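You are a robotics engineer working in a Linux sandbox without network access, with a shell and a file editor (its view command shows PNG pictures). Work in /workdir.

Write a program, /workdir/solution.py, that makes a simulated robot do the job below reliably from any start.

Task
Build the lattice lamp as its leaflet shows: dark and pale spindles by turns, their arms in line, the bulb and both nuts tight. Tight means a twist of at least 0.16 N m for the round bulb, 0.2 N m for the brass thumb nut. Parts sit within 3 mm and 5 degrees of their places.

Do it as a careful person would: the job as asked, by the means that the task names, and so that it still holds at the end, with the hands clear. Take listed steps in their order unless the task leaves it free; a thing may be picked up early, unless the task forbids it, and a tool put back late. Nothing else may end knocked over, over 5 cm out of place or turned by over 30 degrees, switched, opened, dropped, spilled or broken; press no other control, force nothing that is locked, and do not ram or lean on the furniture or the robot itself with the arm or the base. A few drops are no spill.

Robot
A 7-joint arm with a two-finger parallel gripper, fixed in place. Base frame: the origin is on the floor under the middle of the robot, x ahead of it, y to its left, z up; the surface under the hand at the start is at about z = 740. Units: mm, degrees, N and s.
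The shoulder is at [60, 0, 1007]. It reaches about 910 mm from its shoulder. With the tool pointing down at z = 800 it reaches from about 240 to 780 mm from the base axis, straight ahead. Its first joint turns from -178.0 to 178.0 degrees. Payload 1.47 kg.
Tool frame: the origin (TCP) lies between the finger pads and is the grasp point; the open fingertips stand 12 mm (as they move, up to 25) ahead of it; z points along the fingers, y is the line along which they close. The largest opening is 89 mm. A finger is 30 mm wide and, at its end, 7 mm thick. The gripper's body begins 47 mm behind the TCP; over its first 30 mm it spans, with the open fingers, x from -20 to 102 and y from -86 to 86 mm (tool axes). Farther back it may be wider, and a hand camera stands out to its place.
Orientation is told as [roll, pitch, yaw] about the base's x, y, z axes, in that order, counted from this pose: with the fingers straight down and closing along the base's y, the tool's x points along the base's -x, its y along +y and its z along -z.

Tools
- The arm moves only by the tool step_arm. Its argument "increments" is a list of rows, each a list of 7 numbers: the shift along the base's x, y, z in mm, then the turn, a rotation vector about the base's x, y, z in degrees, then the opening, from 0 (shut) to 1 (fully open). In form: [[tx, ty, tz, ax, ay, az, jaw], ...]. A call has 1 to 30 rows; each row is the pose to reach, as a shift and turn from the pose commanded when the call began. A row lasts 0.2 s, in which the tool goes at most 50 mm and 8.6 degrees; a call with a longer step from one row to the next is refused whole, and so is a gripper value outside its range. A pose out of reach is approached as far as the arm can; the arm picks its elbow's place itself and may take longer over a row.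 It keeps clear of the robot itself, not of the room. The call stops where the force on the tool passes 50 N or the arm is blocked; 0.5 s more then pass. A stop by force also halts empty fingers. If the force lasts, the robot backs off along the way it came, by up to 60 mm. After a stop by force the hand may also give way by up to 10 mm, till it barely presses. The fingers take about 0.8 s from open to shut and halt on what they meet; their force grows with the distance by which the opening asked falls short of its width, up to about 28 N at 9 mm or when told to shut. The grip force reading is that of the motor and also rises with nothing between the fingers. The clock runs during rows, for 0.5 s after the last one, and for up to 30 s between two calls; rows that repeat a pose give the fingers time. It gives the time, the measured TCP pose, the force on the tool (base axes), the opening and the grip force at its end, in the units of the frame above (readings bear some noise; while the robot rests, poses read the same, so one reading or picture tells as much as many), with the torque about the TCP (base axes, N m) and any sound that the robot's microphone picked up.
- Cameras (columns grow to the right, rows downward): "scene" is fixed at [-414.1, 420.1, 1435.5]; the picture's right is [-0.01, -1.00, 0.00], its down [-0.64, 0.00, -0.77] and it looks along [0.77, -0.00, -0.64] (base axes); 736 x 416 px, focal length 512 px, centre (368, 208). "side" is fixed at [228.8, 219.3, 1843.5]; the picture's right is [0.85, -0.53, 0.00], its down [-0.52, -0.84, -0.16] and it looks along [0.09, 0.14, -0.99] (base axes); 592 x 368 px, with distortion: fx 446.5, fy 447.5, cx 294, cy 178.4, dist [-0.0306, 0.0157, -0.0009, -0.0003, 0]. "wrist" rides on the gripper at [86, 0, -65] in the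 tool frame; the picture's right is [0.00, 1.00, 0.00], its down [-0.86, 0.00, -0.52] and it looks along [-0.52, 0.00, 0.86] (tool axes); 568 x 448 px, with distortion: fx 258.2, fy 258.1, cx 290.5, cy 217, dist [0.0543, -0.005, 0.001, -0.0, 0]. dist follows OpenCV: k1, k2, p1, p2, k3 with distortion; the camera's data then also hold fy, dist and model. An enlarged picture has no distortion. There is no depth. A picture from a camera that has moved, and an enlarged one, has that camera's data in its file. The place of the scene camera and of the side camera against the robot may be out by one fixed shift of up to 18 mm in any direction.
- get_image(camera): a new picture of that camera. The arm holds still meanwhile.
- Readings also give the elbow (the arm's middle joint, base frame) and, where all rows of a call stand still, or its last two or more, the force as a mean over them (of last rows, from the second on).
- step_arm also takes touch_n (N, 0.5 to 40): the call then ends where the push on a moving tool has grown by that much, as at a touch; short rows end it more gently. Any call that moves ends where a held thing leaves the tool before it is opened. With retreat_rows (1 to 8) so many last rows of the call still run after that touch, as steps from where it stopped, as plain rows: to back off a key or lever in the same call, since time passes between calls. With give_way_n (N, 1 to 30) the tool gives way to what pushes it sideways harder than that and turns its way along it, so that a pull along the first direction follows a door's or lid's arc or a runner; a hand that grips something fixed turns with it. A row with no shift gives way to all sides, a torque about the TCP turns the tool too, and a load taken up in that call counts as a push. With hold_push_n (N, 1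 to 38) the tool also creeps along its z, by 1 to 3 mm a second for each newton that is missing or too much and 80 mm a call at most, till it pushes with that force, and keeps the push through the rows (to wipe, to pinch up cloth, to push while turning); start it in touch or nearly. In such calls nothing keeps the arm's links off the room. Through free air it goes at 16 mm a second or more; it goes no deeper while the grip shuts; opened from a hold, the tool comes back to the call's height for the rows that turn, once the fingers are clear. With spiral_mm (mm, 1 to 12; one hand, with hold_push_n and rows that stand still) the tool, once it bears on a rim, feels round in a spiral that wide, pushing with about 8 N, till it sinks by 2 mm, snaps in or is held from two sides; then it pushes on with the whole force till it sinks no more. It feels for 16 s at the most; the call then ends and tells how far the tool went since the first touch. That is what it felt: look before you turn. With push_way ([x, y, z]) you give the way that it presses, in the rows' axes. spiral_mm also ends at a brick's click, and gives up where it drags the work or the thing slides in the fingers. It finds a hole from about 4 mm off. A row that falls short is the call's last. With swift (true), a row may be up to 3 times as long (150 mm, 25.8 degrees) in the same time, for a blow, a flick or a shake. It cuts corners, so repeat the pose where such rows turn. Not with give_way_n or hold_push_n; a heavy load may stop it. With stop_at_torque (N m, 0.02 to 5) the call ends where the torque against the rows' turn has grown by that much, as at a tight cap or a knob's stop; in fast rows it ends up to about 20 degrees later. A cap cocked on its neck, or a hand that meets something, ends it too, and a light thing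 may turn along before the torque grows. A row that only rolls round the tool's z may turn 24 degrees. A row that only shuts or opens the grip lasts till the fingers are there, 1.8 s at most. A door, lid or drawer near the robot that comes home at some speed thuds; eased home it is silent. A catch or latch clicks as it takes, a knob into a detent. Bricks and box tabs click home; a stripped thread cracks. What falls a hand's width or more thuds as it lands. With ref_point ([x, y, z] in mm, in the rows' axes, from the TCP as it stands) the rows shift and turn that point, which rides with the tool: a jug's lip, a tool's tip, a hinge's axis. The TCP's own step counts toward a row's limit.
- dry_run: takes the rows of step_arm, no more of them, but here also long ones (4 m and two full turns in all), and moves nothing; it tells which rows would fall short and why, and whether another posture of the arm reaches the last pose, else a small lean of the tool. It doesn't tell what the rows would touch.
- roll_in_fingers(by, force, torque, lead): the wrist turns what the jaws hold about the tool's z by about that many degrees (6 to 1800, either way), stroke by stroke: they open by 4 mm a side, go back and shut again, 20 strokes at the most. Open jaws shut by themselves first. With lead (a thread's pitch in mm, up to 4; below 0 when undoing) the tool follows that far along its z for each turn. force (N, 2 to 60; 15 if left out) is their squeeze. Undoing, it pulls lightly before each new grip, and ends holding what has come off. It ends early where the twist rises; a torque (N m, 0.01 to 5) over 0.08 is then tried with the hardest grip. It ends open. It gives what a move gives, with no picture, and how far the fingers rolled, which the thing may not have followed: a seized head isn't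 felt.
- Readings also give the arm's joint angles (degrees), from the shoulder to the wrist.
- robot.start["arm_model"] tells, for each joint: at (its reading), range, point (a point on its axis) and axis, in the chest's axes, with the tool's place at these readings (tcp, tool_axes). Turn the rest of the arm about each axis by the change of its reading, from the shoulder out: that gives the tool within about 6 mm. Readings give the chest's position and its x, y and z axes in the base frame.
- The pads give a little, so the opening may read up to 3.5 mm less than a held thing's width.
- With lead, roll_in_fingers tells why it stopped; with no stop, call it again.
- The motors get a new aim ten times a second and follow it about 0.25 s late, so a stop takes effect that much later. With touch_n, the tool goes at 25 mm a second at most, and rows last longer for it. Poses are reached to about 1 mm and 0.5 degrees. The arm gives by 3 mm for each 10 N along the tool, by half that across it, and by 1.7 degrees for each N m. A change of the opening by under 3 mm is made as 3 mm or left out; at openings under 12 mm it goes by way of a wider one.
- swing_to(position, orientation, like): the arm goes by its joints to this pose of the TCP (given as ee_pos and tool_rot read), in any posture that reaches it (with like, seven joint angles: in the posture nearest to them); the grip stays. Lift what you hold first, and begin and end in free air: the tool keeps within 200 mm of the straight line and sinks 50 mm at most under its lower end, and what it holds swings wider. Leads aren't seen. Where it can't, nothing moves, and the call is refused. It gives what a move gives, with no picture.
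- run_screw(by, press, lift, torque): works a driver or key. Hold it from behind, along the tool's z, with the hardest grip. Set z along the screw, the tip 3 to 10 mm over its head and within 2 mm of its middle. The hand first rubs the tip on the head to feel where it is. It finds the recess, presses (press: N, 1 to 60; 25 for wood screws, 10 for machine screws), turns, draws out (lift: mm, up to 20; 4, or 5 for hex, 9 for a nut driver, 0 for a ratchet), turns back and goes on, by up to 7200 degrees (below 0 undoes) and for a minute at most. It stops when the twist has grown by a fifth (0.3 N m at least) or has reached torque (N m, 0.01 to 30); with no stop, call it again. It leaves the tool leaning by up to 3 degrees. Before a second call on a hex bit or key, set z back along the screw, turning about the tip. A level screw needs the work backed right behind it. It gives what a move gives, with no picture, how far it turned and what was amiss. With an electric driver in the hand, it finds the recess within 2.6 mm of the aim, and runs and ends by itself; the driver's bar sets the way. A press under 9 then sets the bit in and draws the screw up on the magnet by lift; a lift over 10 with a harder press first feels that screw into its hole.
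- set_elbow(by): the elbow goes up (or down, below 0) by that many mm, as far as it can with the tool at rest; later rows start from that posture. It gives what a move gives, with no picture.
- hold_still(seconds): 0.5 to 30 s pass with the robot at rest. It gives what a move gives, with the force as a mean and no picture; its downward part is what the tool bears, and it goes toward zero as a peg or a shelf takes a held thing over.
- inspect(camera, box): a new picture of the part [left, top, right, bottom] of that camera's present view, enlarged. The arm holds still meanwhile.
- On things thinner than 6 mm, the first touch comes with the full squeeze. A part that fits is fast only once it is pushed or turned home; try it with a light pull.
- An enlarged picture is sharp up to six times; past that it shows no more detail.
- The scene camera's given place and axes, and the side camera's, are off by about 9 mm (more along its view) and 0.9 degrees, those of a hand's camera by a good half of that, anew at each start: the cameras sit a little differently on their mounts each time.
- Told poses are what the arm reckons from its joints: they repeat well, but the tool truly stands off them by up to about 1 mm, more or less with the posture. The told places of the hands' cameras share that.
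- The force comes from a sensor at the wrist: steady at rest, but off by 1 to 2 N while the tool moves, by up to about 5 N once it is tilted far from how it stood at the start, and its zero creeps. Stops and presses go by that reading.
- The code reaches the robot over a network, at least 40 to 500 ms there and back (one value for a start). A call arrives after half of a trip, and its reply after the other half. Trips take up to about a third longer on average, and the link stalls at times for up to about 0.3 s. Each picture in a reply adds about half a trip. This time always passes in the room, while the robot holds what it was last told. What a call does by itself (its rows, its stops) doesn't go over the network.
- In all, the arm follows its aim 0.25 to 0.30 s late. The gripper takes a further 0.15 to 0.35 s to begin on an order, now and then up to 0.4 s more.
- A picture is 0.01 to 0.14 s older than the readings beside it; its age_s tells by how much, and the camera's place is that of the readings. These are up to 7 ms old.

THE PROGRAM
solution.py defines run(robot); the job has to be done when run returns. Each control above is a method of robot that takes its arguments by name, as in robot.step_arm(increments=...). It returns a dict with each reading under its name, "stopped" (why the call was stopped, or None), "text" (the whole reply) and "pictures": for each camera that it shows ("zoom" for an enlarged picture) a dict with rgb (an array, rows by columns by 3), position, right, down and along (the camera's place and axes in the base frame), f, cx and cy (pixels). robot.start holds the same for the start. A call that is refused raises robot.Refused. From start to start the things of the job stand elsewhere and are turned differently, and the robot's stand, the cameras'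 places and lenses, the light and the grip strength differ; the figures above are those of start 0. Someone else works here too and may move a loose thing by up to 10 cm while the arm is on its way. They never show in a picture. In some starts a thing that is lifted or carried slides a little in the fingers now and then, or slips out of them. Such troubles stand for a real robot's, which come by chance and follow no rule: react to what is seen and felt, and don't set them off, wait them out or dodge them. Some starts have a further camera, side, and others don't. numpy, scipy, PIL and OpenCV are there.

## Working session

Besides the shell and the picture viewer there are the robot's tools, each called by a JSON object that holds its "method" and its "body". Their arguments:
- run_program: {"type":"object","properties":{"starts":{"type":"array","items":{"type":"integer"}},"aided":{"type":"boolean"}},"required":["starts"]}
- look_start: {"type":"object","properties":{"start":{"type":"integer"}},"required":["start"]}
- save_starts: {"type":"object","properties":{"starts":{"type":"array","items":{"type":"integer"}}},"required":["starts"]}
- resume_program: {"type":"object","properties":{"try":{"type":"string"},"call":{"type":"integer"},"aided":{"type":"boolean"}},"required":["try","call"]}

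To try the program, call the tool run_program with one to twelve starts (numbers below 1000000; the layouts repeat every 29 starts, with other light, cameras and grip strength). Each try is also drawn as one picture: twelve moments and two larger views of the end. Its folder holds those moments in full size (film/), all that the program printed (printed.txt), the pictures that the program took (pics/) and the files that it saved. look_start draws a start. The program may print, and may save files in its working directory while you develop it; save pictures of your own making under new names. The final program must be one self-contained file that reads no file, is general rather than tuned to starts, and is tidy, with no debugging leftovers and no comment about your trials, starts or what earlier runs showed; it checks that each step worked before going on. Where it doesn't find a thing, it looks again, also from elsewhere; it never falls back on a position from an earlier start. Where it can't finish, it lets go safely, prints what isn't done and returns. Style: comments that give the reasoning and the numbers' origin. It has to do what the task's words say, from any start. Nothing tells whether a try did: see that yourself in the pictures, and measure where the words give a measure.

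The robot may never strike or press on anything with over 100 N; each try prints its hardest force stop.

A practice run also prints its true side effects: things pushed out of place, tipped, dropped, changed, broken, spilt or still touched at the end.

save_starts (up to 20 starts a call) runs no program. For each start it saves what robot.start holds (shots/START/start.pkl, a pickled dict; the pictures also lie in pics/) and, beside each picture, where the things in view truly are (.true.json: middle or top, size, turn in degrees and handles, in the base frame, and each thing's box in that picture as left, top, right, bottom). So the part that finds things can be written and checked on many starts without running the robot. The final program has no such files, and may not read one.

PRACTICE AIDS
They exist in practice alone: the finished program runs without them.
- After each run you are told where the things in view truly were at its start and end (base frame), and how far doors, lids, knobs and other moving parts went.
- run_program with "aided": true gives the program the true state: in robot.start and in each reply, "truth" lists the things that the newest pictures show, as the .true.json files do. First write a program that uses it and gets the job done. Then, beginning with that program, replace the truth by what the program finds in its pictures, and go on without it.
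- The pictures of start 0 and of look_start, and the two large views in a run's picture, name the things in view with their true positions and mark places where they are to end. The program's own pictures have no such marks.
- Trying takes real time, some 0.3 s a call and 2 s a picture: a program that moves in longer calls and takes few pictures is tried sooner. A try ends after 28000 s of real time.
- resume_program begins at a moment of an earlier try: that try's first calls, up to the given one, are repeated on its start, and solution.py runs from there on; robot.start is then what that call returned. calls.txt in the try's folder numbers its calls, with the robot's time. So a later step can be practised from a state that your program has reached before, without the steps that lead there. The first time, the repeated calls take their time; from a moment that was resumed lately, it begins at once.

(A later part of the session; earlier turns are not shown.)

```bash
cd /workdir && cat src/60_plan.py
```

```text
# ---------------------------------------------------------------------------
# Choosing grips and ways.
# ---------------------------------------------------------------------------
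class Hitch(Exception):
    """A step did not go as expected, at the hand or else at the given spot."""

    def __init__(self, text, spot=None):
        super().__init__(text)
        self.spot = spot


REGRASP = 4.    # the cost of standing a part up and taking it anew
CEILING = TABLE + 440.      # from here the held panel clears the finished lamp
Plan = collections.namedtuple('Plan', 'cost thing grip source goal base final')
Way = collections.namedtuple('Way', 'cost legs')


class Planner:
    """Rates tool poses by the arm's reach and the hand's room."""

    def __init__(self, arm, table):
        self.arm, self.table = arm, table
        self.failures = collections.Counter()       # added costs of the grips that went wrong on a thing

    def costs(self, relief, tools, gap, rise):
        """For tool poses that are come to from so far above."""
        cost = np.maximum(self.arm.strain(tools), self.arm.strain(shift(z=rise) @ tools))
        fingers, body = hand_points(round(gap) - 2)
        wrist, forearm = self.arm.posture(tools)[:2]
        ball = np.vstack([circle(70., -20., 25.)[0], circle(45., -60., 25.)[0]])
        at_wrist = np.tile(np.eye(4), (len(tools), 1, 1))
        at_wrist[:, :3, 3] = wrist
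        for poses, points, weight in ((tools, fingers, .5), (tools, body, 1.5), (at_wrist, ball, 1.5)):
            open_ = np.isfinite(cost)
            cost[open_] += weight * relief.crowding(poses[open_], points)
        return cost

    def turning(self, tools):
        """Of poses that are much alike, the one with the least turn from the hand's present pose wins."""
        return .06 * (3 - (tools[..., :3, :3] * self.arm.pose[:3, :3]).sum(axis=(-1, -2)))

    def rate(self, relief, kind, pose, options, rise, skews=(0.,)):
        """For each grip its least cost on a part at this pose, and the part's pose as the grip would have it.

        That is one of its symmetric poses, or one that is a little skew: the pads square a loose part."""
        pivots = [shift(*grip.point) if kind == 'panel' else grip.tool @ shift(z=fingertip(grip.width)) for grip in options]
        holds = np.array([[pivot @ turn('x', skew) @ inverse(pivot) @ grip.tool for skew in skews]
                          for grip, pivot in zip(options, pivots)])
        tools = ((pose @ symmetries(kind))[:, None] @ holds[:, None]).reshape(len(options), -1, 4, 4)
        cost = self.costs(relief, tools.reshape(-1, 4, 4), max(grip.gap for grip in options), rise)
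        cost = cost.reshape(len(options), -1) + np.where(tools[..., 2, 2] < -.2, 0., np.inf)
        cost += .5 * (np.degrees(np.arccos(np.clip(-tools[..., 2, 2], -1, 1))) / 50.) ** 2
        cost += self.turning(tools) + np.resize(np.abs(skews) / 2., cost.shape[1])
        return cost.min(axis=1), np.array([T[k] @ inverse(grip.tool) for T, k, grip in zip(tools, cost.argmin(axis=1), options)])

    def easiest(self, tools, gap, ends=None):
        """The index of the best one among these poses of the empty hand, if any has room.

        At their ends, where given, only the hand's body needs room: the fingers may reach in under a rail."""
        relief, tools = Relief(self.table.things), np.array(tools)
        cost = self.costs(relief, tools, gap, 0.) + self.turning(tools)
        if ends:
            cost += relief.crowding(ends, hand_points(0)[1]) + self.arm.strain(np.array(ends))
        return cost.argmin() if np.isfinite(cost.min()) else None

    def has_room(self, thing, tool, gap):
        relief = Relief(self.table.others(thing))
        return all(relief.room([tool], points)[0] > 0 for points in hand_points(round(gap) - 4))

    def detour(self, thing, spot):
        """The arm works best at 470 mm from its first joint."""
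        return abs(np.linalg.norm((spot - self.arm.shoulder)[:2]) - 470) + .3 * np.linalg.norm(spot - thing.centre)

    def open_spots(self, thing, relief, radius):
        """Points of the table that are bare for so far round and away from its edge."""
        spots = grid(700., 35.) + [*self.arm.shoulder[:2], TABLE]
        spots = spots[self.table.on_top(spots) > thing.shape.radius + 40]
        disc = np.vstack([circle(r, 9., 12.)[0] for r in spaced(0., radius, 12.)])
        return list(spots[relief.room([shift(*p) for p in spots], disc) >= 15])

    def stations(self, thing, relief, bare=False):
        """Places where a part can be stood up and taken anew, each with a cost, its base and a list of poses."""
        table, holes = self.table, []
        if 'spindle' in thing.kind:
            holes = [(rack, apply(rack.pose, [x, 0, 20 - TENON])) for rack in table.all('rack') for x in RACK_HOLES]
        elif thing.kind == 'bulb':
            holes = [(holder, apply(holder.pose, [0, 0, HOLDER_FLOOR])) for holder in table.all('holder')]
        elif thing.kind == 'panel' and not bare:
            return [(0., stand, [stand.pose @ shift(z=STAND_FLOOR)]) for stand in table.all('stand')]
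        holes = [(base, p) for base, p in holes if not bare
                 and all(other.shape.distance(apply(inverse(other.pose), p + 18 * UP)) > 12 for other in table.others(thing, base))]
        spots = [(None, p) for p in self.open_spots(thing, relief, min(thing.shape.solids[0].half[0], 25.) + 25)]

        def fitting(base, p):
            if thing.kind == 'bulb' and not base:
                return [shift(*p) @ attitude for attitude in resting('bulb')[1][::2]]
            if thing.kind == 'nut' and thing.lean > 45:
                # The fingers can't turn a lying nut upright on the table; within 50 degrees of that it falls onto its foot.
                lean = 36. if thing.lean < 110 else 85.
                return [shift(*p + 13. * np.sin(np.radians(lean)) * UP) @ turn('z', yaw) @ turn('y', lean)
                        for yaw in range(0, 360, 30)]
            turns = range(0, 180, 15) if len(symmetries(thing.kind)) < 24 else (0,)
            poses = np.array([shift(*p) @ turn('z', yaw) for yaw in turns])
            if thing.shape.radius > 100:
                poses = poses[relief.room(shift(z=9.) @ poses, thing.shape.skin) >= 15]
            return list(poses)

        # On the bare table a spindle stands on a tenon 7 mm across and the bulb only lies, so holes go first.
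        found = []
        for extra, places in ((0., holes), (4. * thing.kind.endswith(('spindle', 'bulb')), spots)):
            stations = ((extra, base, fitting(base, p)) for base, p in sorted(places, key=lambda place: self.detour(thing, place[1])))
            found += itertools.islice((station for station in stations if station[2]), 3)
        return found

    def plan(self, thing, goal, base, rise, begun=None):
        """The best way to get the thing to the goal: at once, or else first to a station.

        A grip that is begun is kept against what one step of margin can cost."""
        relief = Relief(self.table.others(thing))
        options = grips(thing.kind)
        own = np.array([grip.cost + self.failures[thing, grip] - 2.5 * (grip is begun) for grip in options])
        # A panel far out is only reached by a hand that leans across it.  That tips its stand, so it is held inexactly.
        skews = np.arange(-30., 31., 5.) if thing.kind == 'panel' else (0., 5., -5.)
        take, sources = self.rate(relief, thing.kind, thing.pose, options, 50., skews)
        tipped = (thing.kind == 'panel') & (sources[:, 2, 2] < np.cos(np.radians(5.)))
        put, goals = np.full(len(options), np.inf), np.zeros_like(sources)
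        final = np.flatnonzero([grip.final for grip in options])
        put[final], goals[final] = self.rate(relief, thing.kind, goal, [options[k] for k in final], rise)
        direct = np.where(tipped, np.inf, own + take + put)
        k = direct.argmin()
        best = Plan(direct[k], thing, options[k], sources[k], goals[k], base, True)
        first, second = (np.argsort(own + cost)[:count] for cost, count in ((take, 10), (put, 4)))
        least = REGRASP + (own + take).min() + (own + put).min()
        for extra, station, poses in self.stations(thing, relief, thing.kind == 'panel') if least < best.cost else ():
            for pose in poses if least + extra < best.cost else ():
                via, places = self.rate(relief, thing.kind, pose, [options[k] for k in np.r_[first, second]], 50.)
                down, on = (own + take)[first] + via[:len(first)], (own + put)[second] + via[len(first):]
                onward = (own + put).min() if thing.kind == 'nut' and thing.lean > 45 else on.min()
                cost, k = REGRASP + extra + down.min() + onward, first[down.argmin()]
                if cost < best.cost:
                    best = Plan(cost, thing, options[k], sources[k], places[down.argmin()], station, False)
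        return best

    def rescue(self, thing, begun=None):
        """The best way to lift a fallen part out of a corner and lay it in the open."""
        relief, best = Relief(self.table.others(thing)), Plan(np.inf, thing, *[None] * 4, False)
        for options in rough_grips(thing.kind):
            cost, sources = self.rate(relief, thing.kind, thing.pose, options, 50.)
            cost += [grip.cost + self.failures[thing, grip] - 2.5 * (grip is begun) for grip in options]
            k = cost.argmin()
            best = best._replace(cost=cost[k], grip=options[k], source=sources[k]) if cost[k] < best.cost else best
        return best

    def lay_out(self, thing, in_hand, gap):
        """A pose on the open table for a held part, leaning as it does now; a round one needs room to roll."""
        relief = Relief(self.table.others(thing))
        attitude = shift(*-thing.centre) @ thing.pose
        attitude = shift(z=-apply(attitude, thing.shape.skin)[:, 2].min()) @ attitude
        for radius in thing.shape.radius + np.array([55., 35., 15.]):
            spots = sorted(self.open_spots(thing, relief, radius), key=lambda spot: self.detour(thing, spot))
            for spot in spots[:12]:
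                tools = np.array([shift(*spot) @ turn('z', yaw) @ attitude @ inverse(in_hand) for yaw in range(0, 360, 30)])
                cost = self.costs(relief, shift(z=3.) @ tools, gap, 50.) + self.turning(tools)
                if cost.min() < 6.:
                    return tools[cost.argmin()] @ in_hand
        raise Hitch('there is no room to lay the part down')

    def aside(self, thing, grip):
        """The best way to stand the held part down."""
        relief, plans = Relief(self.table.others(thing)), []
        for extra, station, poses in self.stations(thing, relief):
            for pose in poses:
                cost, goal = self.rate(relief, thing.kind, pose, [grip], 50.)
                plans.append(Plan(extra + cost[0], thing, grip, None, goal[0], station, False))
        return min(plans, key=lambda plan: plan.cost, default=None)

    def footing(self, panel, holds):
        """A pose on the bare table in which the panel can be held by each of these grips."""
        relief = Relief(self.table.others(panel))
        poses = np.array([pose @ flip for _, _, station in self.stations(panel, relief, True)
                          for pose in station for flip in symmetries('panel')])
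        cost = sum(self.costs(relief, poses @ grip.tool, grip.gap, 50.) for grip in holds)
        return poses[(cost + self.turning(poses @ holds[0].tool)).argmin()]

    def vantages(self, spot, distance, count):
        """Tool poses from which the camera looks down at a spot on a slant, from sides far apart."""
        sides = np.arange(0., 360., 15.)
        eyes = [shift(*spot) @ turn('z', side) @ turn('y', slant) @ shift(z=distance) @ turn('x', 180.) @ turn('z', roll)
                for side in sides for slant in (45., 35.) for roll in range(0, 360, 30)]
        tools = np.array(eyes) @ inverse(self.arm.camera.mount)
        cost = self.costs(Relief(self.table.things), tools, FULL_OPENING, 0.) + 2 * (1 + tools[:, 2, 2])
        cost, tools = cost.reshape(len(sides), -1), tools.reshape(len(sides), -1, 4, 4)
        chosen, least = [], cost.min(axis=1)
        while len(chosen) < count and np.isfinite(least.min()):
            chosen.append(least.argmin())
            apart = np.abs(wrap(sides - sides[chosen[-1]]))
            least = least + np.where(apart < 20, np.inf, 60. / np.maximum(apart, 1.))
        outward = bearing(spot - self.arm.shoulder)
        return [tools[k, cost[k].argmin()] for k in sorted(chosen, key=lambda k: (sides[k] - outward) % 360)]

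    def within_reach(self, poses):
        """The poses, drawn toward the first joint where they are too far out."""
        poses = np.array(poses)
        for _ in range(80):
            far = self.arm.posture(poses)[2] > SPAN
            poses[far, :2, 3] -= 3. * unit(poses[far, :2, 3] - self.arm.shoulder[:2])
        return list(poses)

    def way(self, target, held=None):
        """Legs from here to the target; each lists its poses, and whether the way to them is narrow."""
        arm, relief = self.arm, Relief(self.table.others(held))
        points = np.vstack(hand_points(round(arm.opening)))
        if held:
            points = np.vstack([points, thinned(apply(inverse(arm.pose) @ held.pose, held.shape.skin), 4.)])

        def at(height, pose):
            return pose if height is None else shift(z=height - pose[2, 3]) @ pose

        def rated(start, *legs):
            legs = [self.within_reach(leg) for leg in legs[:-1]] + [self.within_reach(legs[-1])[:-1] + legs[-1][-1:]]
            poses = [start] + sum(legs, [])
            rows = [np.minimum(relief.crowding(arm.line(p, q, 11.), points), 6.) for p, q in zip(poses, poses[1:])]
            narrow = (row.max() > 1. for row in rows)
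            return Way(sum((row + 2. * row ** 3).sum() for row in rows), [list(zip(leg, narrow)) for leg in legs])

        def overhead(end):
            """Up, round the first joint and down; a longer way clears any small part that may have been moved into it."""
            far = np.linalg.norm((end - arm.pose)[:2, 3]) > 60.
            floor = far * (TABLE + 100. - min((points @ T[2, :3]).min() for T in (arm.pose, end)))
            ways, level = [], max(arm.pose[2, 3], end[2, 3], floor)
            direct = [None] * bool(min(arm.pose[2, 3], end[2, 3]) > floor)
            for height in direct + list(np.arange(level, max(level + 1, CEILING), 20.)):
                a, b = at(height, arm.pose), at(height, end)
                cost, legs = rated(arm.pose, arm.line(arm.pose, a), arm.arc(a, b), arm.line(b, end))
                ways.append(Way(cost + .1 * len(ways), legs))
                if cost < .1:
                    break
            return min(ways, key=lambda way: way.cost)

        def low():
            """The lower and slower a part is carried, the less far it bounces and rolls should it slip."""
            poses = np.array([arm.pose] + arm.arc(arm.pose, target, 20.))
            heights = TABLE + 100. - (points @ poses[:, 2, :3].T).min(axis=0)
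            heights[[0, -1]] = np.maximum(heights, poses[:, 2, 3])[[0, -1]]
            for _ in range(20):
                heights += 15. * (relief.room(list(map(at, heights, poses)), points) < relief.MARGINS[-1])
            apart = np.abs(np.subtract.outer(*[np.arange(len(poses))] * 2))
            poses = list(map(at, (heights - 30. * np.maximum(apart - 1, 0)).max(axis=1), poses))
            return rated(arm.pose, arm.line(arm.pose, poses[0]), poses[1:], arm.line(poses[-1], target))

        best = overhead(target)
        if held and held.kind != 'panel' and np.linalg.norm((target - arm.pose)[:2, 3]) > 60.:
            way = low()
            best = way if way.cost < best.cost + 2. else best
        if best.cost < 12. or arm.posture(at(CEILING, target))[2] < SPAN:
            return best.legs
        # The arm can't reach high enough to come straight down, and is least exact when stretched out.
        # So a level stretch from one side is tried.
        best = best._replace(cost=best.cost + 5.)
        gates = [at(height, target @ turn('z', angle) @ shift(230.) @ turn('z', -angle))
                 for height in np.arange(target[2, 3], CEILING, 30.) for angle in range(0, 360, 30)]
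        endings = [(rated(gate, arm.line(gate, at(gate[2, 3], target)), arm.line(at(gate[2, 3], target), target)), gate)
                   for gate in gates if arm.posture(gate)[2] < SPAN]
        for ending, gate in sorted(endings, key=lambda pair: pair[0].cost)[:3]:
            approach = overhead(gate)
            best = min(best, Way(approach.cost + ending.cost, approach.legs + ending.legs), key=lambda way: way.cost)
        return best.legs
```

```bash
cd /workdir && cat src/70_work.py
```

```text
# ---------------------------------------------------------------------------
# Handling the parts.
# ---------------------------------------------------------------------------
LOOKOUT = TABLE + 340.      # clears the leaflet, the tallest thing
# Level offsets at which a hole is felt for; the chamfers catch a part from about 1 mm off.
TAPS = np.vstack([np.zeros((1, 3)), circle(1.4, 0., 1.5)[0][::2], circle(2.8, 0., 1.6)[0]])


def squared(seen, planned):
    """A part's pose in the closed hand: the pads centre it, and leave it its place and lean in their plane."""
    change = untwist(seen @ inverse(planned))
    return twist(change * [1, 0, 1, 0, 1, 0]) @ planned


def touched(stopped):
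    return 'as much as was asked' in (stopped or '')


def twin(kind, pose, like):
    """Of the poses in which a part looks as in this one, the nearest to the other."""
    alike = pose @ symmetries(kind)
    return alike[(alike[:, :3, :3] * like[:3, :3]).sum(axis=(1, 2)).argmax()]


def play(thing):
    """How freely a look from the grip's side may move a part; it shows the panel edge on only."""
    if thing.kind == 'panel':
        return doubt([.05, 2., .05, .5, .02, .5], thing.pose)
    return LEVEL if thing.lean < 20 or laid_flat(thing) is not None else FREE


class Worker:
    """Looks for things, takes them and puts them down."""

    def __init__(self, robot):
        self.robot = robot
        self.arm = Arm(robot)
        self.table = Table(self.arm.camera)
        self.planner = Planner(self.arm, self.table)
        self.held = self.grip = self.in_hand = None
        self.sweeps = 0
        scene = robot.start['pictures']['scene']        # the fixed camera is aimed at the work
        eye, along = np.array(scene['position']), np.array(scene['along'])
        self.middle = eye + along * (TABLE - eye[2]) / along[2]

    def rise(self):
        """Straight up, to above everything on the table."""
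        arm = self.arm
        arm.follow(self.planner.within_reach(arm.line(arm.pose, shift(z=max(0., LOOKOUT - arm.pose[2, 3])) @ arm.pose)))
        arm.raise_elbow()
        self.track()

    def travel(self, target, loosely=False):
        arm = self.arm
        if abs(arm.joints[2]) > 85:
            # At 420 mm from the first joint the upper arm stands upright, so it can turn on the spot.
            self.go(arm.from_polar(arm.polar(arm.pose) * [1, 0, 0, 0, 0, 1] + [0, 420., LOOKOUT + 70., 0, 0, 0]))
            arm.untwist_shoulder()
        self.go(target)
        self.check('the pose is out of reach' if arm.steps(arm.pose, target, 5., 3.) > 1 and not loosely else None)

    def go(self, target):
        arm = self.arm
        arm.raise_elbow()
        self.track()
        for leg in self.planner.way(target, self.held):
            for narrow, rows in itertools.groupby(leg, key=lambda row: row[1]):
                poses = [row[0] for row in rows]
                if len(poses) > 1 or arm.steps(arm.pose, poses[0], 1., .5) > 1:
                    self.check(arm.follow(poses, touch_n=10.) if narrow else arm.follow(poses))
        arm.raise_elbow()

    def track(self):
        if self.held:
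            self.held.pose = self.arm.pose @ self.in_hand

    def check(self, stopped):
        """Raise a hitch if a move was cut short or the part is out of the hand."""
        self.track()
        if self.held and (self.arm.opening < max(self.grip.width - 5., 1.) or 'left' in (stopped or '')):
            self.table.things.remove(self.held)
            self.held = None
            raise Hitch('the part slipped out')
        if stopped:
            raise Hitch(stopped)

    def sweep(self):
        """Pictures of the whole table from two arcs round the robot, each time from a little elsewhere."""
        arm, views = self.arm, []
        middle = bearing(self.middle - arm.shoulder) + (0, 6, -4)[self.sweeps % 3]
        self.sweeps += 1
        self.rise()
        arm.set_opening(FULL_OPENING)
        for azimuth, distance, heading in ([(14 * k - 9, 400., 90) for k in range(-4, 5)]
                                           + [(11 * k + 6, 590., -90) for k in range(5, -6, -1)]):
            lookout = hand_pose((distance, 0., LOOKOUT), heading, -15.)
            arm.follow(arm.arc(arm.pose, shift(*arm.shoulder[:2]) @ turn('z', middle + azimuth) @ lookout))
            views.append(arm.wide())
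        return views

    def study(self, spot, reach, count, lamp_moved=False):
        """Enlarged pictures of a spot's surroundings from several sides."""
        table, views = self.table, []
        self.rise()
        self.arm.set_opening(FULL_OPENING)
        for pose in self.planner.vantages(spot, 330., count):
            self.travel(pose, loosely=True)
            views.append(self.arm.zoom([spot], reach))
        if lamp_moved:
            table.follow_plinth(views)
        for view in views:
            align(view, table.landmarks(), table.things)
        return views

    def survey(self):
        """Find the plinth, learn from it how the camera sits, and find all else."""
        arm, table = self.arm, self.table
        while not table.plinth:
            if self.sweeps == 3:
                raise Hitch('the plinth is not to be seen')
            views = self.sweep()
            table.find_plinth(views, self.middle)
        table.things = [table.plinth]
        fingers = []
        for opening in (50., 20.):
            arm.set_opening(opening)
            fingers.append(arm.zoom(apply(arm.pose, finger_outline(50.).ends.reshape(-1, 3)), 8.))
        table.calibrate(views, fingers)
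        table.recognise(views, table.plinth.centre, 720.)
        self.search(KIT)

    def search(self, kinds):
        """Look for what is missing: closely where the pictures gave a hint of it, then on the whole table."""
        table = self.table
        for sweep in (False, True):
            if sweep and any(map(table.missing, kinds)):
                views = self.sweep()
                table.follow_plinth(views)
                table.review(views, table.plinth.centre, 620.)
            for spot in table.hints(kinds):
                if any(map(table.missing, kinds)):
                    table.recognise(self.study(spot, 110., 4), spot, 130.)

    def picture(self, thing, margin):
        return self.arm.zoom(apply(thing.pose, thing.shape.skin), margin)

    def confirm(self, thing, views):
        """Raise a hitch, and forget the thing, if the pictures do not show it."""
        if match(thing, views, self.table.others(thing))[0] < (THERE if len(views) > 2 else .45):
            self.table.things.remove(thing)
            self.table.refuted.append(thing)
            raise Hitch('the part is not where it was', thing.centre)

    def look(self, thing):
        """Fit a loose thing from close by."""
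        table, view = self.table, self.picture(thing, 12.)
        if thing.kind == 'panel':
            fit(thing, [view], table.others(thing), play(thing))
        else:
            table.settle(thing, [view], 5.)
        if 'spindle' in thing.kind and thing.lean < 20:
            table.find_arms(thing, [view])
        self.confirm(thing, [view])
        return view

    def take(self, plan, view):
        """Come down on a part, look once more and lift it."""
        arm, thing, grip = self.arm, plan.thing, plan.grip
        tool = plan.source @ grip.tool
        self.planner.failures[thing, grip] += 1.5       # should it come to this part again, another grip is tried
        self.check(arm.glide(shift(z=50) @ tool))
        self.check(arm.glide(tool, 5., touch_n=6.))
        close = self.picture(thing, 8.)
        fit(thing, [view, close], self.table.others(thing), play(thing), (1.5, 1., .6, .4, .3))
        self.confirm(thing, [view, close])
        source = twin(thing.kind, thing.pose, plan.source)
        if thing.kind == 'panel' and abs(source[:3, 2] @ tool[:3, 1]) > .05:
            # The pads will turn it into their plane; the hand goes along, so that its foot does not drag the stand.
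            source = shift(*(source - plan.source)[:3, 3]) @ plan.source
            self.check(arm.glide(source @ grip.tool, 3.))
        arm.set_opening(0.)
        arm.rest()
        if abs(arm.opening - grip.width) > min(3.2, grip.width - 1.):
            raise Hitch('the fingers did not close on the part')
        self.held, self.grip, self.in_hand = thing, grip, squared(inverse(arm.pose) @ source, inverse(grip.tool))
        caught = arm.glide(shift(z=20) @ arm.aim, 5., touch_n=12.)
        if touched(caught):
            self.release(source)
        self.check(caught)
        self.check(arm.glide(shift(z=30) @ arm.aim, 15.))
        if self.table.over_plinth(source[:3, 3]):
            self.rise()

    def look_in_hand(self, view):
        """See whether the part has slid between the pads; the round bulb may also have rolled sideways."""
        thing, tool = self.held, self.arm.pose
        self.track()
        others, ball = self.table.others(thing), thing.kind == 'bulb'
        pivot, waist = tool @ shift(*apply(self.in_hand, self.grip.point)), shift(*self.grip.point)
        count = match(thing, [view], others)[1]
        scores = {thing: evidence(thing, [view], others)}
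        # The more a trial may change, the more it has to gain; seen end on, a turn only heaps up edges.
        for leans, rolls, spread, handicap in (([0], [0], .1, .12), (range(-12, 13, 2), range(-9, 10, 3), 3., .16)):
            trial = Thing(thing.kind, thing.pose)
            best_of(trial, [pivot @ turn('y', lean) @ inverse(pivot) @ thing.pose @ waist @ turn('x', roll) @ inverse(waist)
                            for lean in leans for roll in (rolls if ball else [0])],
                    grid(9., 1.)[:, [0, 2, 1]] @ tool[:3, :3].T, [view], others, .8)
            spreads = [2., 1., 2., spread, spread, spread] if ball else [2., .1, 2., .1, spread, .1]
            fit(trial, [view], others, doubt(spreads, tool), (1.2, .7, .5, .4, .3, .3))
            scores[trial] = evidence(trial, [view], others, count) - handicap * count
        self.in_hand = inverse(tool) @ max(scores, key=scores.get).pose
        self.track()
        if match(thing, [view], others)[0] < .4:
            raise Hitch('the part sits askew in the hand')

    def look_along_panel(self, view):
        """Of the held panel the camera sees one narrow end; where that stops tells how it has turned in the fingers."""
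        panel = self.held
        self.track()
        others, pivot = self.table.others(panel), panel.pose @ shift(*self.grip.point)
        fit(panel, [view], others, doubt([.02, 1.5, .02, 1., .02, .02], panel.pose), (2., 1.2, .7, .5, .4, .3))
        heights = np.arange(-70., 70., .5)
        end = apply(panel.pose, np.outer(heights, UP) + [panel.shape.solids[0].half[0], 0, 0])
        yellow = sample(view.tone, view.project(end)[0])[:, 2]
        foot = end[20 + np.convolve(yellow, np.repeat([1., -1.], 20), 'valid').argmax()]
        angles = np.arange(-10., 10., .1)
        poses = [pivot @ turn('y', angle) @ inverse(pivot) @ panel.pose for angle in angles]
        corners = view.project(np.array([apply(pose, [panel.shape.solids[0].half[0], 0, 0]) for pose in poses]))[0]
        panel.pose = poses[np.linalg.norm(corners - view.project(foot)[0], axis=1).argmin()]
        self.in_hand = inverse(self.arm.pose) @ panel.pose

    def carry(self, plan, height):
        """Bring the held part this high over its goal and look at both; gives the goal as then seen."""
        arm, thing, base, goal = self.arm, self.held, plan.base, plan.goal
        self.travel(shift(z=height) @ goal @ inverse(self.in_hand))
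        foot = thing.shape.skin[thing.shape.skin[:, 2] < 1.]
        view = arm.zoom(np.vstack([apply(thing.pose, thing.shape.skin), apply(shift(z=-28.) @ thing.pose, foot)]), 14.)
        self.check(None)
        if thing.kind != 'panel':
            self.look_in_hand(view)
        elif self.grip.final:
            self.look_along_panel(view)
        if base:
            relative = inverse(base.pose) @ goal
            share, count = self.table.refit(base, [view], doubt([1., 1., .3, .05, .05, .2]))
            if share < .35 and count > 90:
                raise Hitch('the place is not where it was')
            goal = base.pose @ relative
        if not self.planner.has_room(thing, goal @ inverse(self.in_hand), self.grip.gap):
            raise Hitch('as the part now sits, the hand has no room')
        return goal

    def press(self, tool, mm, force):
        """Go to the pose until the part touches; tells how far above the pose that was."""
        stopped = self.arm.glide(tool, mm, touch_n=force)
        self.check(None if touched(stopped) else stopped)
        return self.arm.pose[2, 3] - tool[2, 3]

    def enter(self, tool, entry):
        """Bring the part 4.5 mm into a hole that it meets so far above the tool's pose; gives that pose, corrected.

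        The arm gives 3 mm for 10 N, so a part that misses bears on the rim with 15 N at most."""
        arm = self.arm
        self.press(shift(z=entry + 4.) @ tool, 5., 6.)
        force, torque = arm.force, arm.torque
        for tap in TAPS:
            if tap.any():
                self.check(arm.follow([shift(z=entry + 3.) @ aimed, shift(*tap[:2], entry + 3.) @ tool]))
            aimed = shift(*tap) @ tool
            for _ in range(4):
                above = self.press(shift(z=entry - 4.5) @ aimed, 1.5, 14.)
                push = arm.force - force
                end_caught = self.held.shape.radius > 100 and abs((arm.torque - torque) @ tool[:3, 1]) > .25
                if above < 1.4 and push[2] < 3.5 and not end_caught:
                    return aimed
                if np.linalg.norm(push[:2]) < 1.:
                    break
                aimed = shift(*.8 * unit(push[:2])) @ aimed       # the chamfer pushes toward the hole's middle
        raise Hitch('the part does not go in')

    def lower(self, goal, entries):
        """Bring the held part down to the goal, through each hole that it meets on the way."""
        arm, tool = self.arm, goal @ inverse(self.in_hand)
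        self.check(arm.glide(shift(z=arm.pose[2, 3] - tool[2, 3]) @ tool, 10.))
        for entry in entries:
            tool = self.enter(tool, entry)
        if arm.pose[2, 3] - tool[2, 3] > 7:
            self.press(shift(z=4.) @ tool, 5., 8.)
        force = arm.force
        for depth in (2., 4.5, 7.):
            if self.press(shift(z=-depth) @ tool, 1.5, 9.) > depth + 3.5:
                raise Hitch('the part does not go home')
            if arm.force[2] - force[2] > 1.5 or arm.pose[2, 3] > tool[2, 3] + 1. - depth:
                break
        return arm.force - force

    def release(self, pose):
        """Let go of the part, which then has this pose, and back off."""
        arm = self.arm
        arm.set_opening(self.grip.gap)
        if self.held:
            self.held.pose, self.held = pose, None
        arm.glide(shift(z=15) @ arm.aim, 5.)
        arm.glide(shift(z=35) @ arm.aim, 15.)

    def deliver(self, plan, height, put):
        """Carry the part over its goal and put it in; after a miss it is looked at anew, as it may have slid."""
        goal = self.carry(plan, height)
        hover = self.arm.pose[2, 3]
        try:
            put(goal)
        except Hitch:
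            if not self.held:
                raise
            self.check(self.arm.glide(shift(z=hover - self.arm.pose[2, 3]) @ self.arm.pose, 5.))
            goal = self.carry(plan._replace(goal=goal), height)
            put(goal)
        return goal

    def stand(self, plan):
        """Stand the held part at a station."""
        entries = [TABLE + plan.base.shape.skin[:, 2].max() - plan.goal[2, 3]] if plan.base else []
        self.release(self.deliver(plan, sum(entries) + 20., lambda goal: self.lower(goal, entries)))
        if plan.thing.kind == 'nut' and plan.thing.lean > 20:
            self.table.things.remove(plan.thing)
            raise Hitch('the nut was tipped up and is looked for anew')

    def change_grip(self, grip):
        """Stand the panel on the table and move the fingers along it, open so little that they keep it upright."""
        arm, panel = self.arm, self.held
        pose = self.planner.footing(panel, (self.grip, grip))
        self.travel(shift(z=25.) @ pose @ inverse(self.in_hand))
        self.lower(pose, ())
        arm.set_opening(grip.gap)
        self.check(arm.glide(pose @ shift(self.grip.point[0] - grip.point[0], 0, -5.) @ grip.tool, 12.))
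        self.check(arm.glide(pose @ grip.tool, 10.))
        arm.rest()
        arm.set_opening(0.)
        arm.rest()
        self.grip, self.in_hand = grip, squared(inverse(arm.pose) @ pose, inverse(grip.tool))
        self.check(arm.glide(shift(z=30) @ arm.aim, 8.))

    def lay_down(self):
        """Lay the held part on the open table by feel; it may topple or roll, so it is looked for anew."""
        thing, goal = self.held, self.planner.lay_out(self.held, self.in_hand, self.grip.gap)
        tool = goal @ inverse(self.in_hand)
        self.travel(shift(z=45.) @ tool, loosely=True)
        self.press(shift(z=-15.) @ tool, 3., 4.)
        self.release(goal)
        self.table.things.remove(thing)

    def set_down(self):
        """Be rid of the held part: at a station, or failing that by laying it down."""
        try:
            self.rise()
            plan = self.planner.aside(self.held, self.grip)
            if plan and np.isfinite(plan.cost) and not self.grip.rough:
                self.stand(plan)
        except Hitch as hitch:
            print(f'setting a part aside: {hitch}')
        if self.held:
            self.rise()
            self.lay_down()
```

```bash
cd /workdir && cat src/80_build.py
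```

```text
# ---------------------------------------------------------------------------
# Building the lamp.
# ---------------------------------------------------------------------------
# A place gives a part's pose in the plinth's frame, the heights over it at which the part meets a hole
# or rod, and the pose against it in which the hand's work on the part ends.
Place = collections.namedtuple('Place', 'name kind pose entries before', defaults=((), np.eye(4)))
THREADS = {'bulb': (2.8, .16), 'nut': (1.25, .2)}       # lead, and the twist that the task asks for
PATIENCE = 7        # hitches at one place
MIDDLE_RAIL = shift(0, ROW, BAR_TOP + POST_LENGTH)


class Builder(Worker):
    """Works through the leaflet."""

    def __init__(self, robot):
        super().__init__(robot)
        self.places = []
        self.tight = set()      # the names of the places whose thread was felt to be tight
        self.askew = []         # the built-in spindles whose arms were last seen out of line

    def read_leaflet(self):
        """The leaflet's steps in their order."""
        def away(x):
            return np.linalg.norm((apply(self.table.plinth.pose, [x, ROW, 0]) - self.arm.shoulder)[:2])

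        # The hand leans away from the rods and toward the robot, so outer and far spindles go first.
        holes = sorted(range(-2, 3), key=lambda k: (abs(k) < 2, -away(k * PITCH)))
        rods = (('left', -ROD_X), ('right', ROD_X))
        places = [Place('bulb', 'bulb', shift(0, SOCKET_Y, 56.4), (SOCKET_TOP - 64.4,), shift(z=8.))]
        for level, rail_name, floor, colours in (('lower', 'middle rail', BAR_TOP, ('dark', 'pale')),
                                                 ('upper', 'top rail', MIDDLE_RAIL[2, 3] + 20, ('pale', 'dark'))):
            places += [Place(f'{level} {side} post', 'post', shift(x, ROW, floor), (ROD_TOP - floor,)) for side, x in rods]
            places += [Place(f'{level} spindle {k + 3}', colours[k % 2] + ' spindle',
                             shift(k * PITCH, ROW, floor - TENON), (TENON,)) for k in holes]
            places.append(Place(rail_name, rail_name, shift(0, ROW, floor + POST_LENGTH),
                                (ROD_TOP - floor - POST_LENGTH, TENON)))
        places += [Place(f'{side} nut', 'nut', shift(x, ROW, 202.), (), shift(z=7.)) for side, x in rods]
        # The finger behind the top rail needs the panel leaning back, so it is let go 6 mm over the slot's floor.
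        self.places = places + [Place('panel', 'panel', shift(0, SLOT_Y, SLOT_FLOOR), (SLOT_TOP - SLOT_FLOOR - 6.,),
                                      shift(z=10.) @ turn('x', -3.) @ shift(z=-4.))]

    def undone(self):
        return [place for place in self.places if all(thing.place != place.name for thing in self.table.things)]

    def layer(self, place):
        """The posts and spindles that stand free when this place's turn has come."""
        before = itertools.takewhile(lambda other: other is not place, self.places)
        return list(itertools.takewhile(lambda other: other.name.startswith(('lower', 'upper')), list(before)[::-1]))

    def goal(self, place):
        """What carries the place, and the part's pose there."""
        plinth = self.table.plinth
        if place.name.startswith('upper spindle'):
            rail = self.table.all('middle rail')[0]
            return rail, twin(rail.kind, rail.pose, plinth.pose) @ inverse(MIDDLE_RAIL) @ place.pose
        return plinth, plinth.pose @ place.pose

    @staticmethod
    def hover(place):
        """The height over its goal at which a part is looked at: clear of its neighbours' arms, or of the rod."""
        return max(place.entries, default=0.) + (28. if 'spindle' in place.kind else 14.)

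    def plan(self, place, things, begun=None):
        """The best plan for getting one of the things into the place; any that have fallen on or by the plinth go first."""
        base, goal = self.goal(place)
        for group in ([thing for thing in things if self.table.over_plinth(thing.centre, 45. * (thing.lean > 20))], things):
            for planned in (lambda thing: self.planner.plan(thing, goal @ place.before, base, self.hover(place), begun),
                            lambda thing: self.planner.rescue(thing, begun)):
                plans = [plan for plan in map(planned, group) if np.isfinite(plan.cost)]
                if plans:
                    return min(plans, key=lambda plan: plan.cost)
        raise Hitch('no grip has room', things[0].centre) if things else Hitch('no such part is to be seen')

    def fetch(self, place):
        """Take a part for the place, planning anew on what a close look shows."""
        arm, table = self.arm, self.table
        for panel in table.loose('panel') if place.kind == 'panel' else ():
            views = self.study(panel.centre, 130., 3)
            fit(panel, views, table.others(panel), FREE, (8., 6., 4., 3., 2.))
            table.find_lean(panel, views)
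            self.confirm(panel, views)
        plan = self.plan(place, table.loose(place.kind))
        for last in (False, False, True):
            tool, centre = plan.source @ plan.grip.tool, plan.thing.centre
            arm.set_opening(plan.grip.gap if plan.grip.rough else max(grip.gap for grip in grips(place.kind)) + 3.)
            self.travel(shift(z=60) @ tool)
            view = self.look(plan.thing)
            if last:        # two poses may take turns at being a little better
                plan = plan._replace(source=shift(*plan.thing.centre - centre) @ plan.source)
            else:
                plan = self.plan(place, [plan.thing], plan.grip)
            if arm.steps(tool, plan.source @ plan.grip.tool, 15., 12.) < 1:
                self.take(plan, view)
                return plan
        raise Hitch('the looks do not agree')

    def slot_in(self, goal):
        """The slot is barely longer than the panel, so one corner goes in first and is drawn to the slot's end."""
        arm = self.arm

        def at(along, height, tilt=3.):
            corner = goal @ shift(90.)
            return (shift(z=height) @ corner @ shift(along, across) @ turn('y', tilt) @ inverse(corner)
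                    @ goal @ inverse(self.in_hand))

        def resisted(tool, mm):
            self.press(tool, mm, 4.)
            touched = arm.reply['stopped']
            arm.rest()
            return touched or abs((arm.torque - torque) @ tool[:3, 1]) > .18 or arm.force[2] - force[2] > 2.

        # The slot's mouth lies 11 mm over the goal and takes the panel from 1.6 mm off; the stops at its ends reach to 7.
        for across in (0., 2., -2., 4., -4.):
            self.check(arm.glide(at(-7., 15.), 6.))
            arm.rest()
            force, torque = arm.force, arm.torque
            if not resisted(at(-7., 1.5), 1.5):
                break
            self.check(arm.glide(at(-7., 15.), 6.))
        else:
            raise Hitch('the panel does not go in')
        for along in np.arange(-4., 8., 1.2):
            if resisted(at(along, 1.5), 1.5):
                break
        if resisted(at(along - 1., 0., 0.), 1.5) and resisted(at(along - 2., 0., 0.), 1.5):
            raise Hitch('an end of the panel is caught')

    def put_panel(self, place, plan):
        """The panel can't be laid aside, so after a miss it is squared up on the table and brought anew."""
        for attempt in range(4):
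            if attempt or not plan.final:
                self.change_grip(grips('panel')[0])
            base, goal = self.goal(place)
            goal = self.planner.rate(Relief(self.table.others(self.held)), 'panel', goal @ place.before, [self.grip], 30.)[1][0]
            try:
                return self.slot_in(self.carry(plan._replace(base=base, goal=goal), self.hover(place)))
            except Hitch as hitch:
                if not self.held or attempt == 3:
                    raise
                print(f'{place.name}: {hitch}')
                self.rise()

    def centre_nut(self, goal):
        """Set the nut on the rod's tip, and follow the push on it until it sits centred; beside the tip the push lasts."""
        for _ in range(5):
            push = self.lower(goal, ())
            if np.linalg.norm(push[:2]) < 2.:
                return
            goal = shift(*.6 * unit(push[:2])) @ goal
            self.check(self.arm.glide(shift(z=3.) @ self.arm.pose, 2.))
        raise Hitch('the nut does not find the rod')

    def start_thread(self):
        """The fingers roll about the tool's axis, so a part that has slid is turned till its thread holds, and taken anew."""
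        arm, axis = self.arm, shift(*self.held.pose[:3, 3])
        self.check(arm.glide(axis @ turn('z', -45.) @ inverse(axis) @ arm.aim, 12.))
        arm.set_opening(self.grip.gap)
        self.in_hand = inverse(self.grip.tool)
        self.check(arm.glide(axis @ turn('z', bearing(self.held.pose[:3, 0])) @ self.grip.tool, 6.))

    def take_on_thread(self, place, things):
        """Put the fingers round a part that already stands on its thread; gives the plan for it."""
        arm, plan = self.arm, self.plan(place, things)
        start, self.grip = plan.goal @ plan.grip.tool, plan.grip
        tool = shift(z=(plan.thing.pose - plan.goal)[2, 3]) @ start
        arm.set_opening(plan.grip.gap)
        self.travel(shift(z=20.) @ tool)
        self.check(arm.glide(tool, 5., touch_n=6.))
        if place.kind == 'nut':
            # A nut that missed the thread has slid down the rod; a light pull brings only such a one back to the tip.
            arm.set_opening(0.)
            arm.rest()
            self.press(shift(z=.5) @ start, .6, 3.)
        self.in_hand = inverse(plan.grip.tool)
        return plan

    def tighten(self, place):
        """Screw the part in the fingers down until the wrist feels the twist, with some to spare."""
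        arm = self.arm
        if arm.steps(self.in_hand, inverse(self.grip.tool), 2.5, 1.5) > 1:
            self.start_thread()
        lead, twist_asked = THREADS[place.kind]
        spare = 1.4
        height, lowest = arm.pose[2, 3], (self.goal(place)[1] @ self.grip.tool)[2, 3]
        for _ in range(int(10. / lead) + 3):        # the threads are 8 mm long
            stopped = arm.command('roll_in_fingers', by=360, force=15, torque=spare * twist_asked, lead=lead)
            if 'rose to the torque' in (stopped or ''):
                self.tight.add(place.name)
                break
            if 'nothing' in (stopped or ''):
                break
            spare = 1.15 if stopped else spare
            # The hand creeps up or down from stroke to stroke, so it is brought back to where the part must be.
            height = max(height - lead, lowest)
            if abs(arm.pose[2, 3] - height) > 1.5:
                arm.jaw = arm.opening / FULL_OPENING
                self.check(arm.glide(shift(z=height - arm.pose[2, 3]) @ arm.pose, 3., touch_n=6.))

    def right_panel(self, place):
        """The slot lets the panel lean so far that its middle is 4.7 mm off.  Upright it stays so, but
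        a nudge often sends it over to the other side, so it is looked at after each one."""
        arm, goal, opening, height = self.arm, self.goal(place)[1], 64., 2 * SHAPES['panel'].centre[2]
        # The rear finger works between the crest and a nut; the other one passes in front of the lattice.
        tools = [goal @ hand_pose((x, -opening / 2, height + fingertip(opening)), heading)
                 for x, heading in ((70., 0.), (-70., 180.))]
        tool = tools[self.planner.easiest([shift(z=65.) @ tool for tool in tools], opening) or 0]

        def at(back, up):
            """The pose with the rear pad's tip so far from the middle of the upright panel's top edge."""
            return shift(*back * goal[:3, 1] + up * UP) @ tool

        arm.set_opening(opening)
        self.travel(at(14., 65.))
        for nudge in range(30):
            self.check(arm.glide(at(14., 9.), 5., touch_n=4.))
            self.robot.hold_still(seconds=2.)       # it rocks for a while
            panel = self.sight(place, [self.picture(Thing('panel', goal), 14.)])
            edge = apply(inverse(goal) @ panel.pose, height * UP)[1] if panel else 0.
            if abs(edge) < 4.6:
                return
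            if edge > 0:
                # It tips onto its foot by itself once its top edge is within 3 mm of upright.
                self.check(arm.glide(at(14., -5.), 3., touch_n=3.))
                self.check(arm.glide(at(3.6 - .5 * (nudge % 4), -5.), .5))
            else:
                # No finger fits between it and the rail, so the fingertip bears on its edge and takes it along.
                self.check(arm.glide(at(edge - 2.5, 5.), 5., touch_n=4.))
                self.press(at(edge - 2.5, -4.), .6, 3.)
                for way in (-.6 * UP, (2.5 - edge) * goal[:3, 1], 5. * UP):
                    self.check(arm.glide(shift(*way) @ arm.aim, 1.))

    def push_flat(self, spindle, yaw):
        """Square a spindle that is turned by the yaw with a light push of the shut fingertips; tells if they had room.

        Their 14 mm wide edge bears on the block's face; where the spindle is turned far, on the bead of its nearer arm."""
        arm, far = self.arm, abs(yaw) > 20.
        # The hand leans away from the rail; its leading corner lies 16 mm aside and 2 mm behind the tips.
        tools = [(side[:3, 1], side @ hand_pose((np.copysign(14. * far, yaw), 8.75, 40.), 90. * np.sign(tilt), tilt)
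                  @ shift(16. * np.sign(tilt), 0, 2. - fingertip(0.)))
                 for side in (spindle.pose, spindle.pose @ turn('z', 180.)) for tilt in (28, 33, 40, 50, 60, -40, -50, -60)]
        starts, nears, ends = ([shift(*mm * outward) @ tool for outward, tool in tools] for mm in (16., 11., -2.5 if far else -5.))
        k = self.planner.easiest(starts, 2., [tool for _, tool in tools])
        if k is None:
            return False
        arm.set_opening(0.)
        self.travel(starts[k])
        self.check(arm.glide(nears[k], 3., touch_n=3.))
        self.press(ends[k], .5, 4.5)
        self.check(arm.glide(starts[k], 3.))
        return True

    def line_up_arms(self):
        """A spindle between the rails may turn while the nuts are put on."""
        table = self.table
        for pushes in range(6):
            views, yaws = self.study(apply(table.plinth.pose, MIDDLE_RAIL[:3, 3] + 10. * UP), 110., 4), {}
            for spindle in table.all('dark spindle') + table.all('pale spindle'):
                seen, others = Thing(spindle.kind, spindle.pose), table.others(spindle)
                turned = [Thing(seen.kind, seen.pose @ turn('z', yaw)) for yaw in range(-88, 89, 8)]
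                seen.pose = max(turned, key=lambda trial: evidence(trial, views, others)).pose
                best_of(seen, [seen.pose @ turn('z', yaw) for yaw in range(-8, 9, 4)], np.zeros((1, 3)), views, others, 1.)
                fit(seen, views, others, doubt([1., 1., .5, .5, .5, 5.]), (1.2, .7, .5, .4, .3))
                yaws[spindle] = wrap(2 * bearing((inverse(spindle.pose) @ seen.pose)[:3, 0])) / 2
            # The pictures tell a spindle's turn to about 1.5 degrees.
            self.askew = [spindle for spindle in yaws if abs(yaws[spindle]) > (3.3 if pushes < 2 else 4.2)]
            if pushes == 5 or not any([self.push_flat(spindle, yaws[spindle]) for spindle in self.askew]):
                return

    def install(self, place):
        """Get a part into the place and see that it sits there."""
        goal = self.goal(place)[1]
        started = [thing for thing in self.table.loose(place.kind)
                   if place.kind in THREADS and np.linalg.norm((thing.pose - goal)[:2, 3]) < 7.]
        if started:
            plan = self.take_on_thread(place, started)
        else:
            for _ in range(3):
                plan = self.fetch(place)
                if plan.final or place.kind == 'panel':
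                    break
                if plan.grip.rough:
                    self.lay_down()
                    raise Hitch('the part was laid in the open and is looked for anew')
                self.stand(plan)
            else:
                raise Hitch('the part cannot be brought to a grip that fits')
            if place.kind == 'panel':
                self.put_panel(place, plan)
            elif place.kind == 'nut':
                self.deliver(plan, self.hover(place), self.centre_nut)
            else:
                self.deliver(plan, self.hover(place), lambda goal: self.lower(goal, place.entries))
        if place.kind in THREADS:
            self.tighten(place)
        plan.thing.pose = self.goal(place)[1]
        self.release(plan.thing.pose)
        if place.kind == 'panel':
            if self.askew:      # on its stand the panel may have been in the way
                self.line_up_arms()
            self.right_panel(place)
            views = self.study(plan.thing.centre, 130., 3)
        elif place.kind in THREADS:     # screwing may drag the lamp along
            views = self.study_lamp(place)
        else:
            views = [self.picture(plan.thing, 10.)]
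            align(views[0], self.table.landmarks(plan.thing), self.table.things)
        if not self.judge(place, views):
            raise Hitch('the part is not seen to sit right', goal[:3, 3])

    def study_lamp(self, place):
        """Pictures of the lamp up to this place, to which the plinth is fitted anew."""
        return self.study(apply(self.table.plinth.pose, [0., ROW / 2, place.pose[2, 3] / 2 + 40.]), 170., 4, lamp_moved=True)

    def sight(self, place, views):
        """The part at or near the place as the pictures show it, if they show one."""
        table, goal = self.table, self.goal(place)[1]
        thing = Thing(place.kind, goal)
        table.things = [other for other in table.things
                        if other.kind != thing.kind or np.linalg.norm(other.centre - thing.centre) > 20.]
        if place.kind == 'panel':
            table.find_lean(thing, views)
        else:
            best_of(thing, [goal], np.arange(0., 11., 1.5)[:, None] * UP, views, table.things, 1.)
            spreads = [.3, .3, 3., .1, .1, .1] if place.kind in THREADS else [1.5, 1.5, 1.5, 1.5, 1.5, 2.]
            fit(thing, views, table.things, doubt(spreads))
            if 'spindle' in thing.kind:
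                table.find_arms(thing, views, .04)
        if match(thing, views, table.things)[0] < (THERE if len(views) > 1 else .5):
            return None
        table.things.append(thing)
        return thing

    def judge(self, place, views):
        """Tell whether a part sits right at the place; one that only sits near it counts as loose."""
        thing, goal = self.sight(place, views), self.goal(place)[1]
        if not thing:
            return False
        # Within the task's 3 mm and 5 degrees, less what the pictures may be out by.  The panel is
        # judged at its foot, as taking it out again would not cure a lean; a spindle's last degrees
        # of turn are pushed out once the nuts are on.
        mark, most = (np.zeros(3), 4.6) if place.kind == 'panel' else (thing.shape.centre, 3.2)
        seen = twin(thing.kind, thing.pose, goal)
        off = np.linalg.norm(apply(seen, mark) - apply(goal, mark))
        turned = angle_between(seen[:3, 0], goal[:3, 0]) if len(symmetries(thing.kind)) < 24 else 0.
        if off < 2.6 and turned < 7. and angle_between(seen[:3, 2], UP) < most:
            if place.kind not in THREADS or place.name in self.tight:
                thing.place, thing.pose = place.name, goal
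        return bool(thing.place)

    def check_layer(self, rail):
        """Before a rail shuts them in, see that the posts and spindles still sit right."""
        spot = apply(self.table.plinth.pose @ rail.pose, [0, 0, -25.])
        views = self.study(spot, 130., 3)
        if not all([self.judge(place, views) for place in self.layer(rail)]):
            raise Hitch('a part under it does not sit right', spot)

    def recover(self, place, spot):
        """After a hitch: get clear with an empty hand, and see how things stand where it happened."""
        table = self.table
        self.empty_hand()
        views = []
        if table.over_plinth(spot, 60.):
            views = self.study_lamp(place)
            for other in self.layer(place) + [place]:
                self.judge(other, views)
        table.review(views + self.study(spot, 170., 5), spot, 140.)     # things are moved by 100 mm at most
        self.search(PARTS)

    def empty_hand(self):
        if self.held:
            self.set_down()
        if not self.arm.jaw:
            self.arm.set_opening(self.arm.opening + 12.)
        self.rise()

    def build(self):
        """Work through the places; after a hitch, put things in order and go on from the first one undone."""
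        hitches = collections.Counter()
        upset = spot = None
        while self.undone() and max(hitches.values(), default=0) < PATIENCE:
            place = upset or self.undone()[0]
            try:
                if upset:
                    self.recover(place, spot)
                else:
                    if 'rail' in place.kind:
                        self.check_layer(place)
                    elif place.kind == 'panel' and hitches[place.name] < 3:
                        self.line_up_arms()
                    self.install(place)
                upset = None
            except (Hitch, self.robot.Refused) as hitch:
                print(f'{place.name}: {hitch}')
                hitches[place.name] += 1
                upset, spot = place, getattr(hitch, 'spot', None)
                spot = np.r_[(self.arm.pose[:3, 3] if spot is None else spot)[:2], TABLE + 20.]


def run(robot):
    builder = Builder(robot)
    try:
        builder.survey()
        builder.read_leaflet()
        builder.build()
        builder.empty_hand()
    except (Hitch, robot.Refused) as hitch:
        print(f'stopped: {hitch}')
    undone = [place.name for place in builder.undone()] + [f'arms of {spindle.place}' for spindle in builder.askew]
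    if not builder.places:
        print('nothing is built')
    elif undone:
        print('not done: ' + ', '.join(undone))
    else:
        print('the lamp is built')
```

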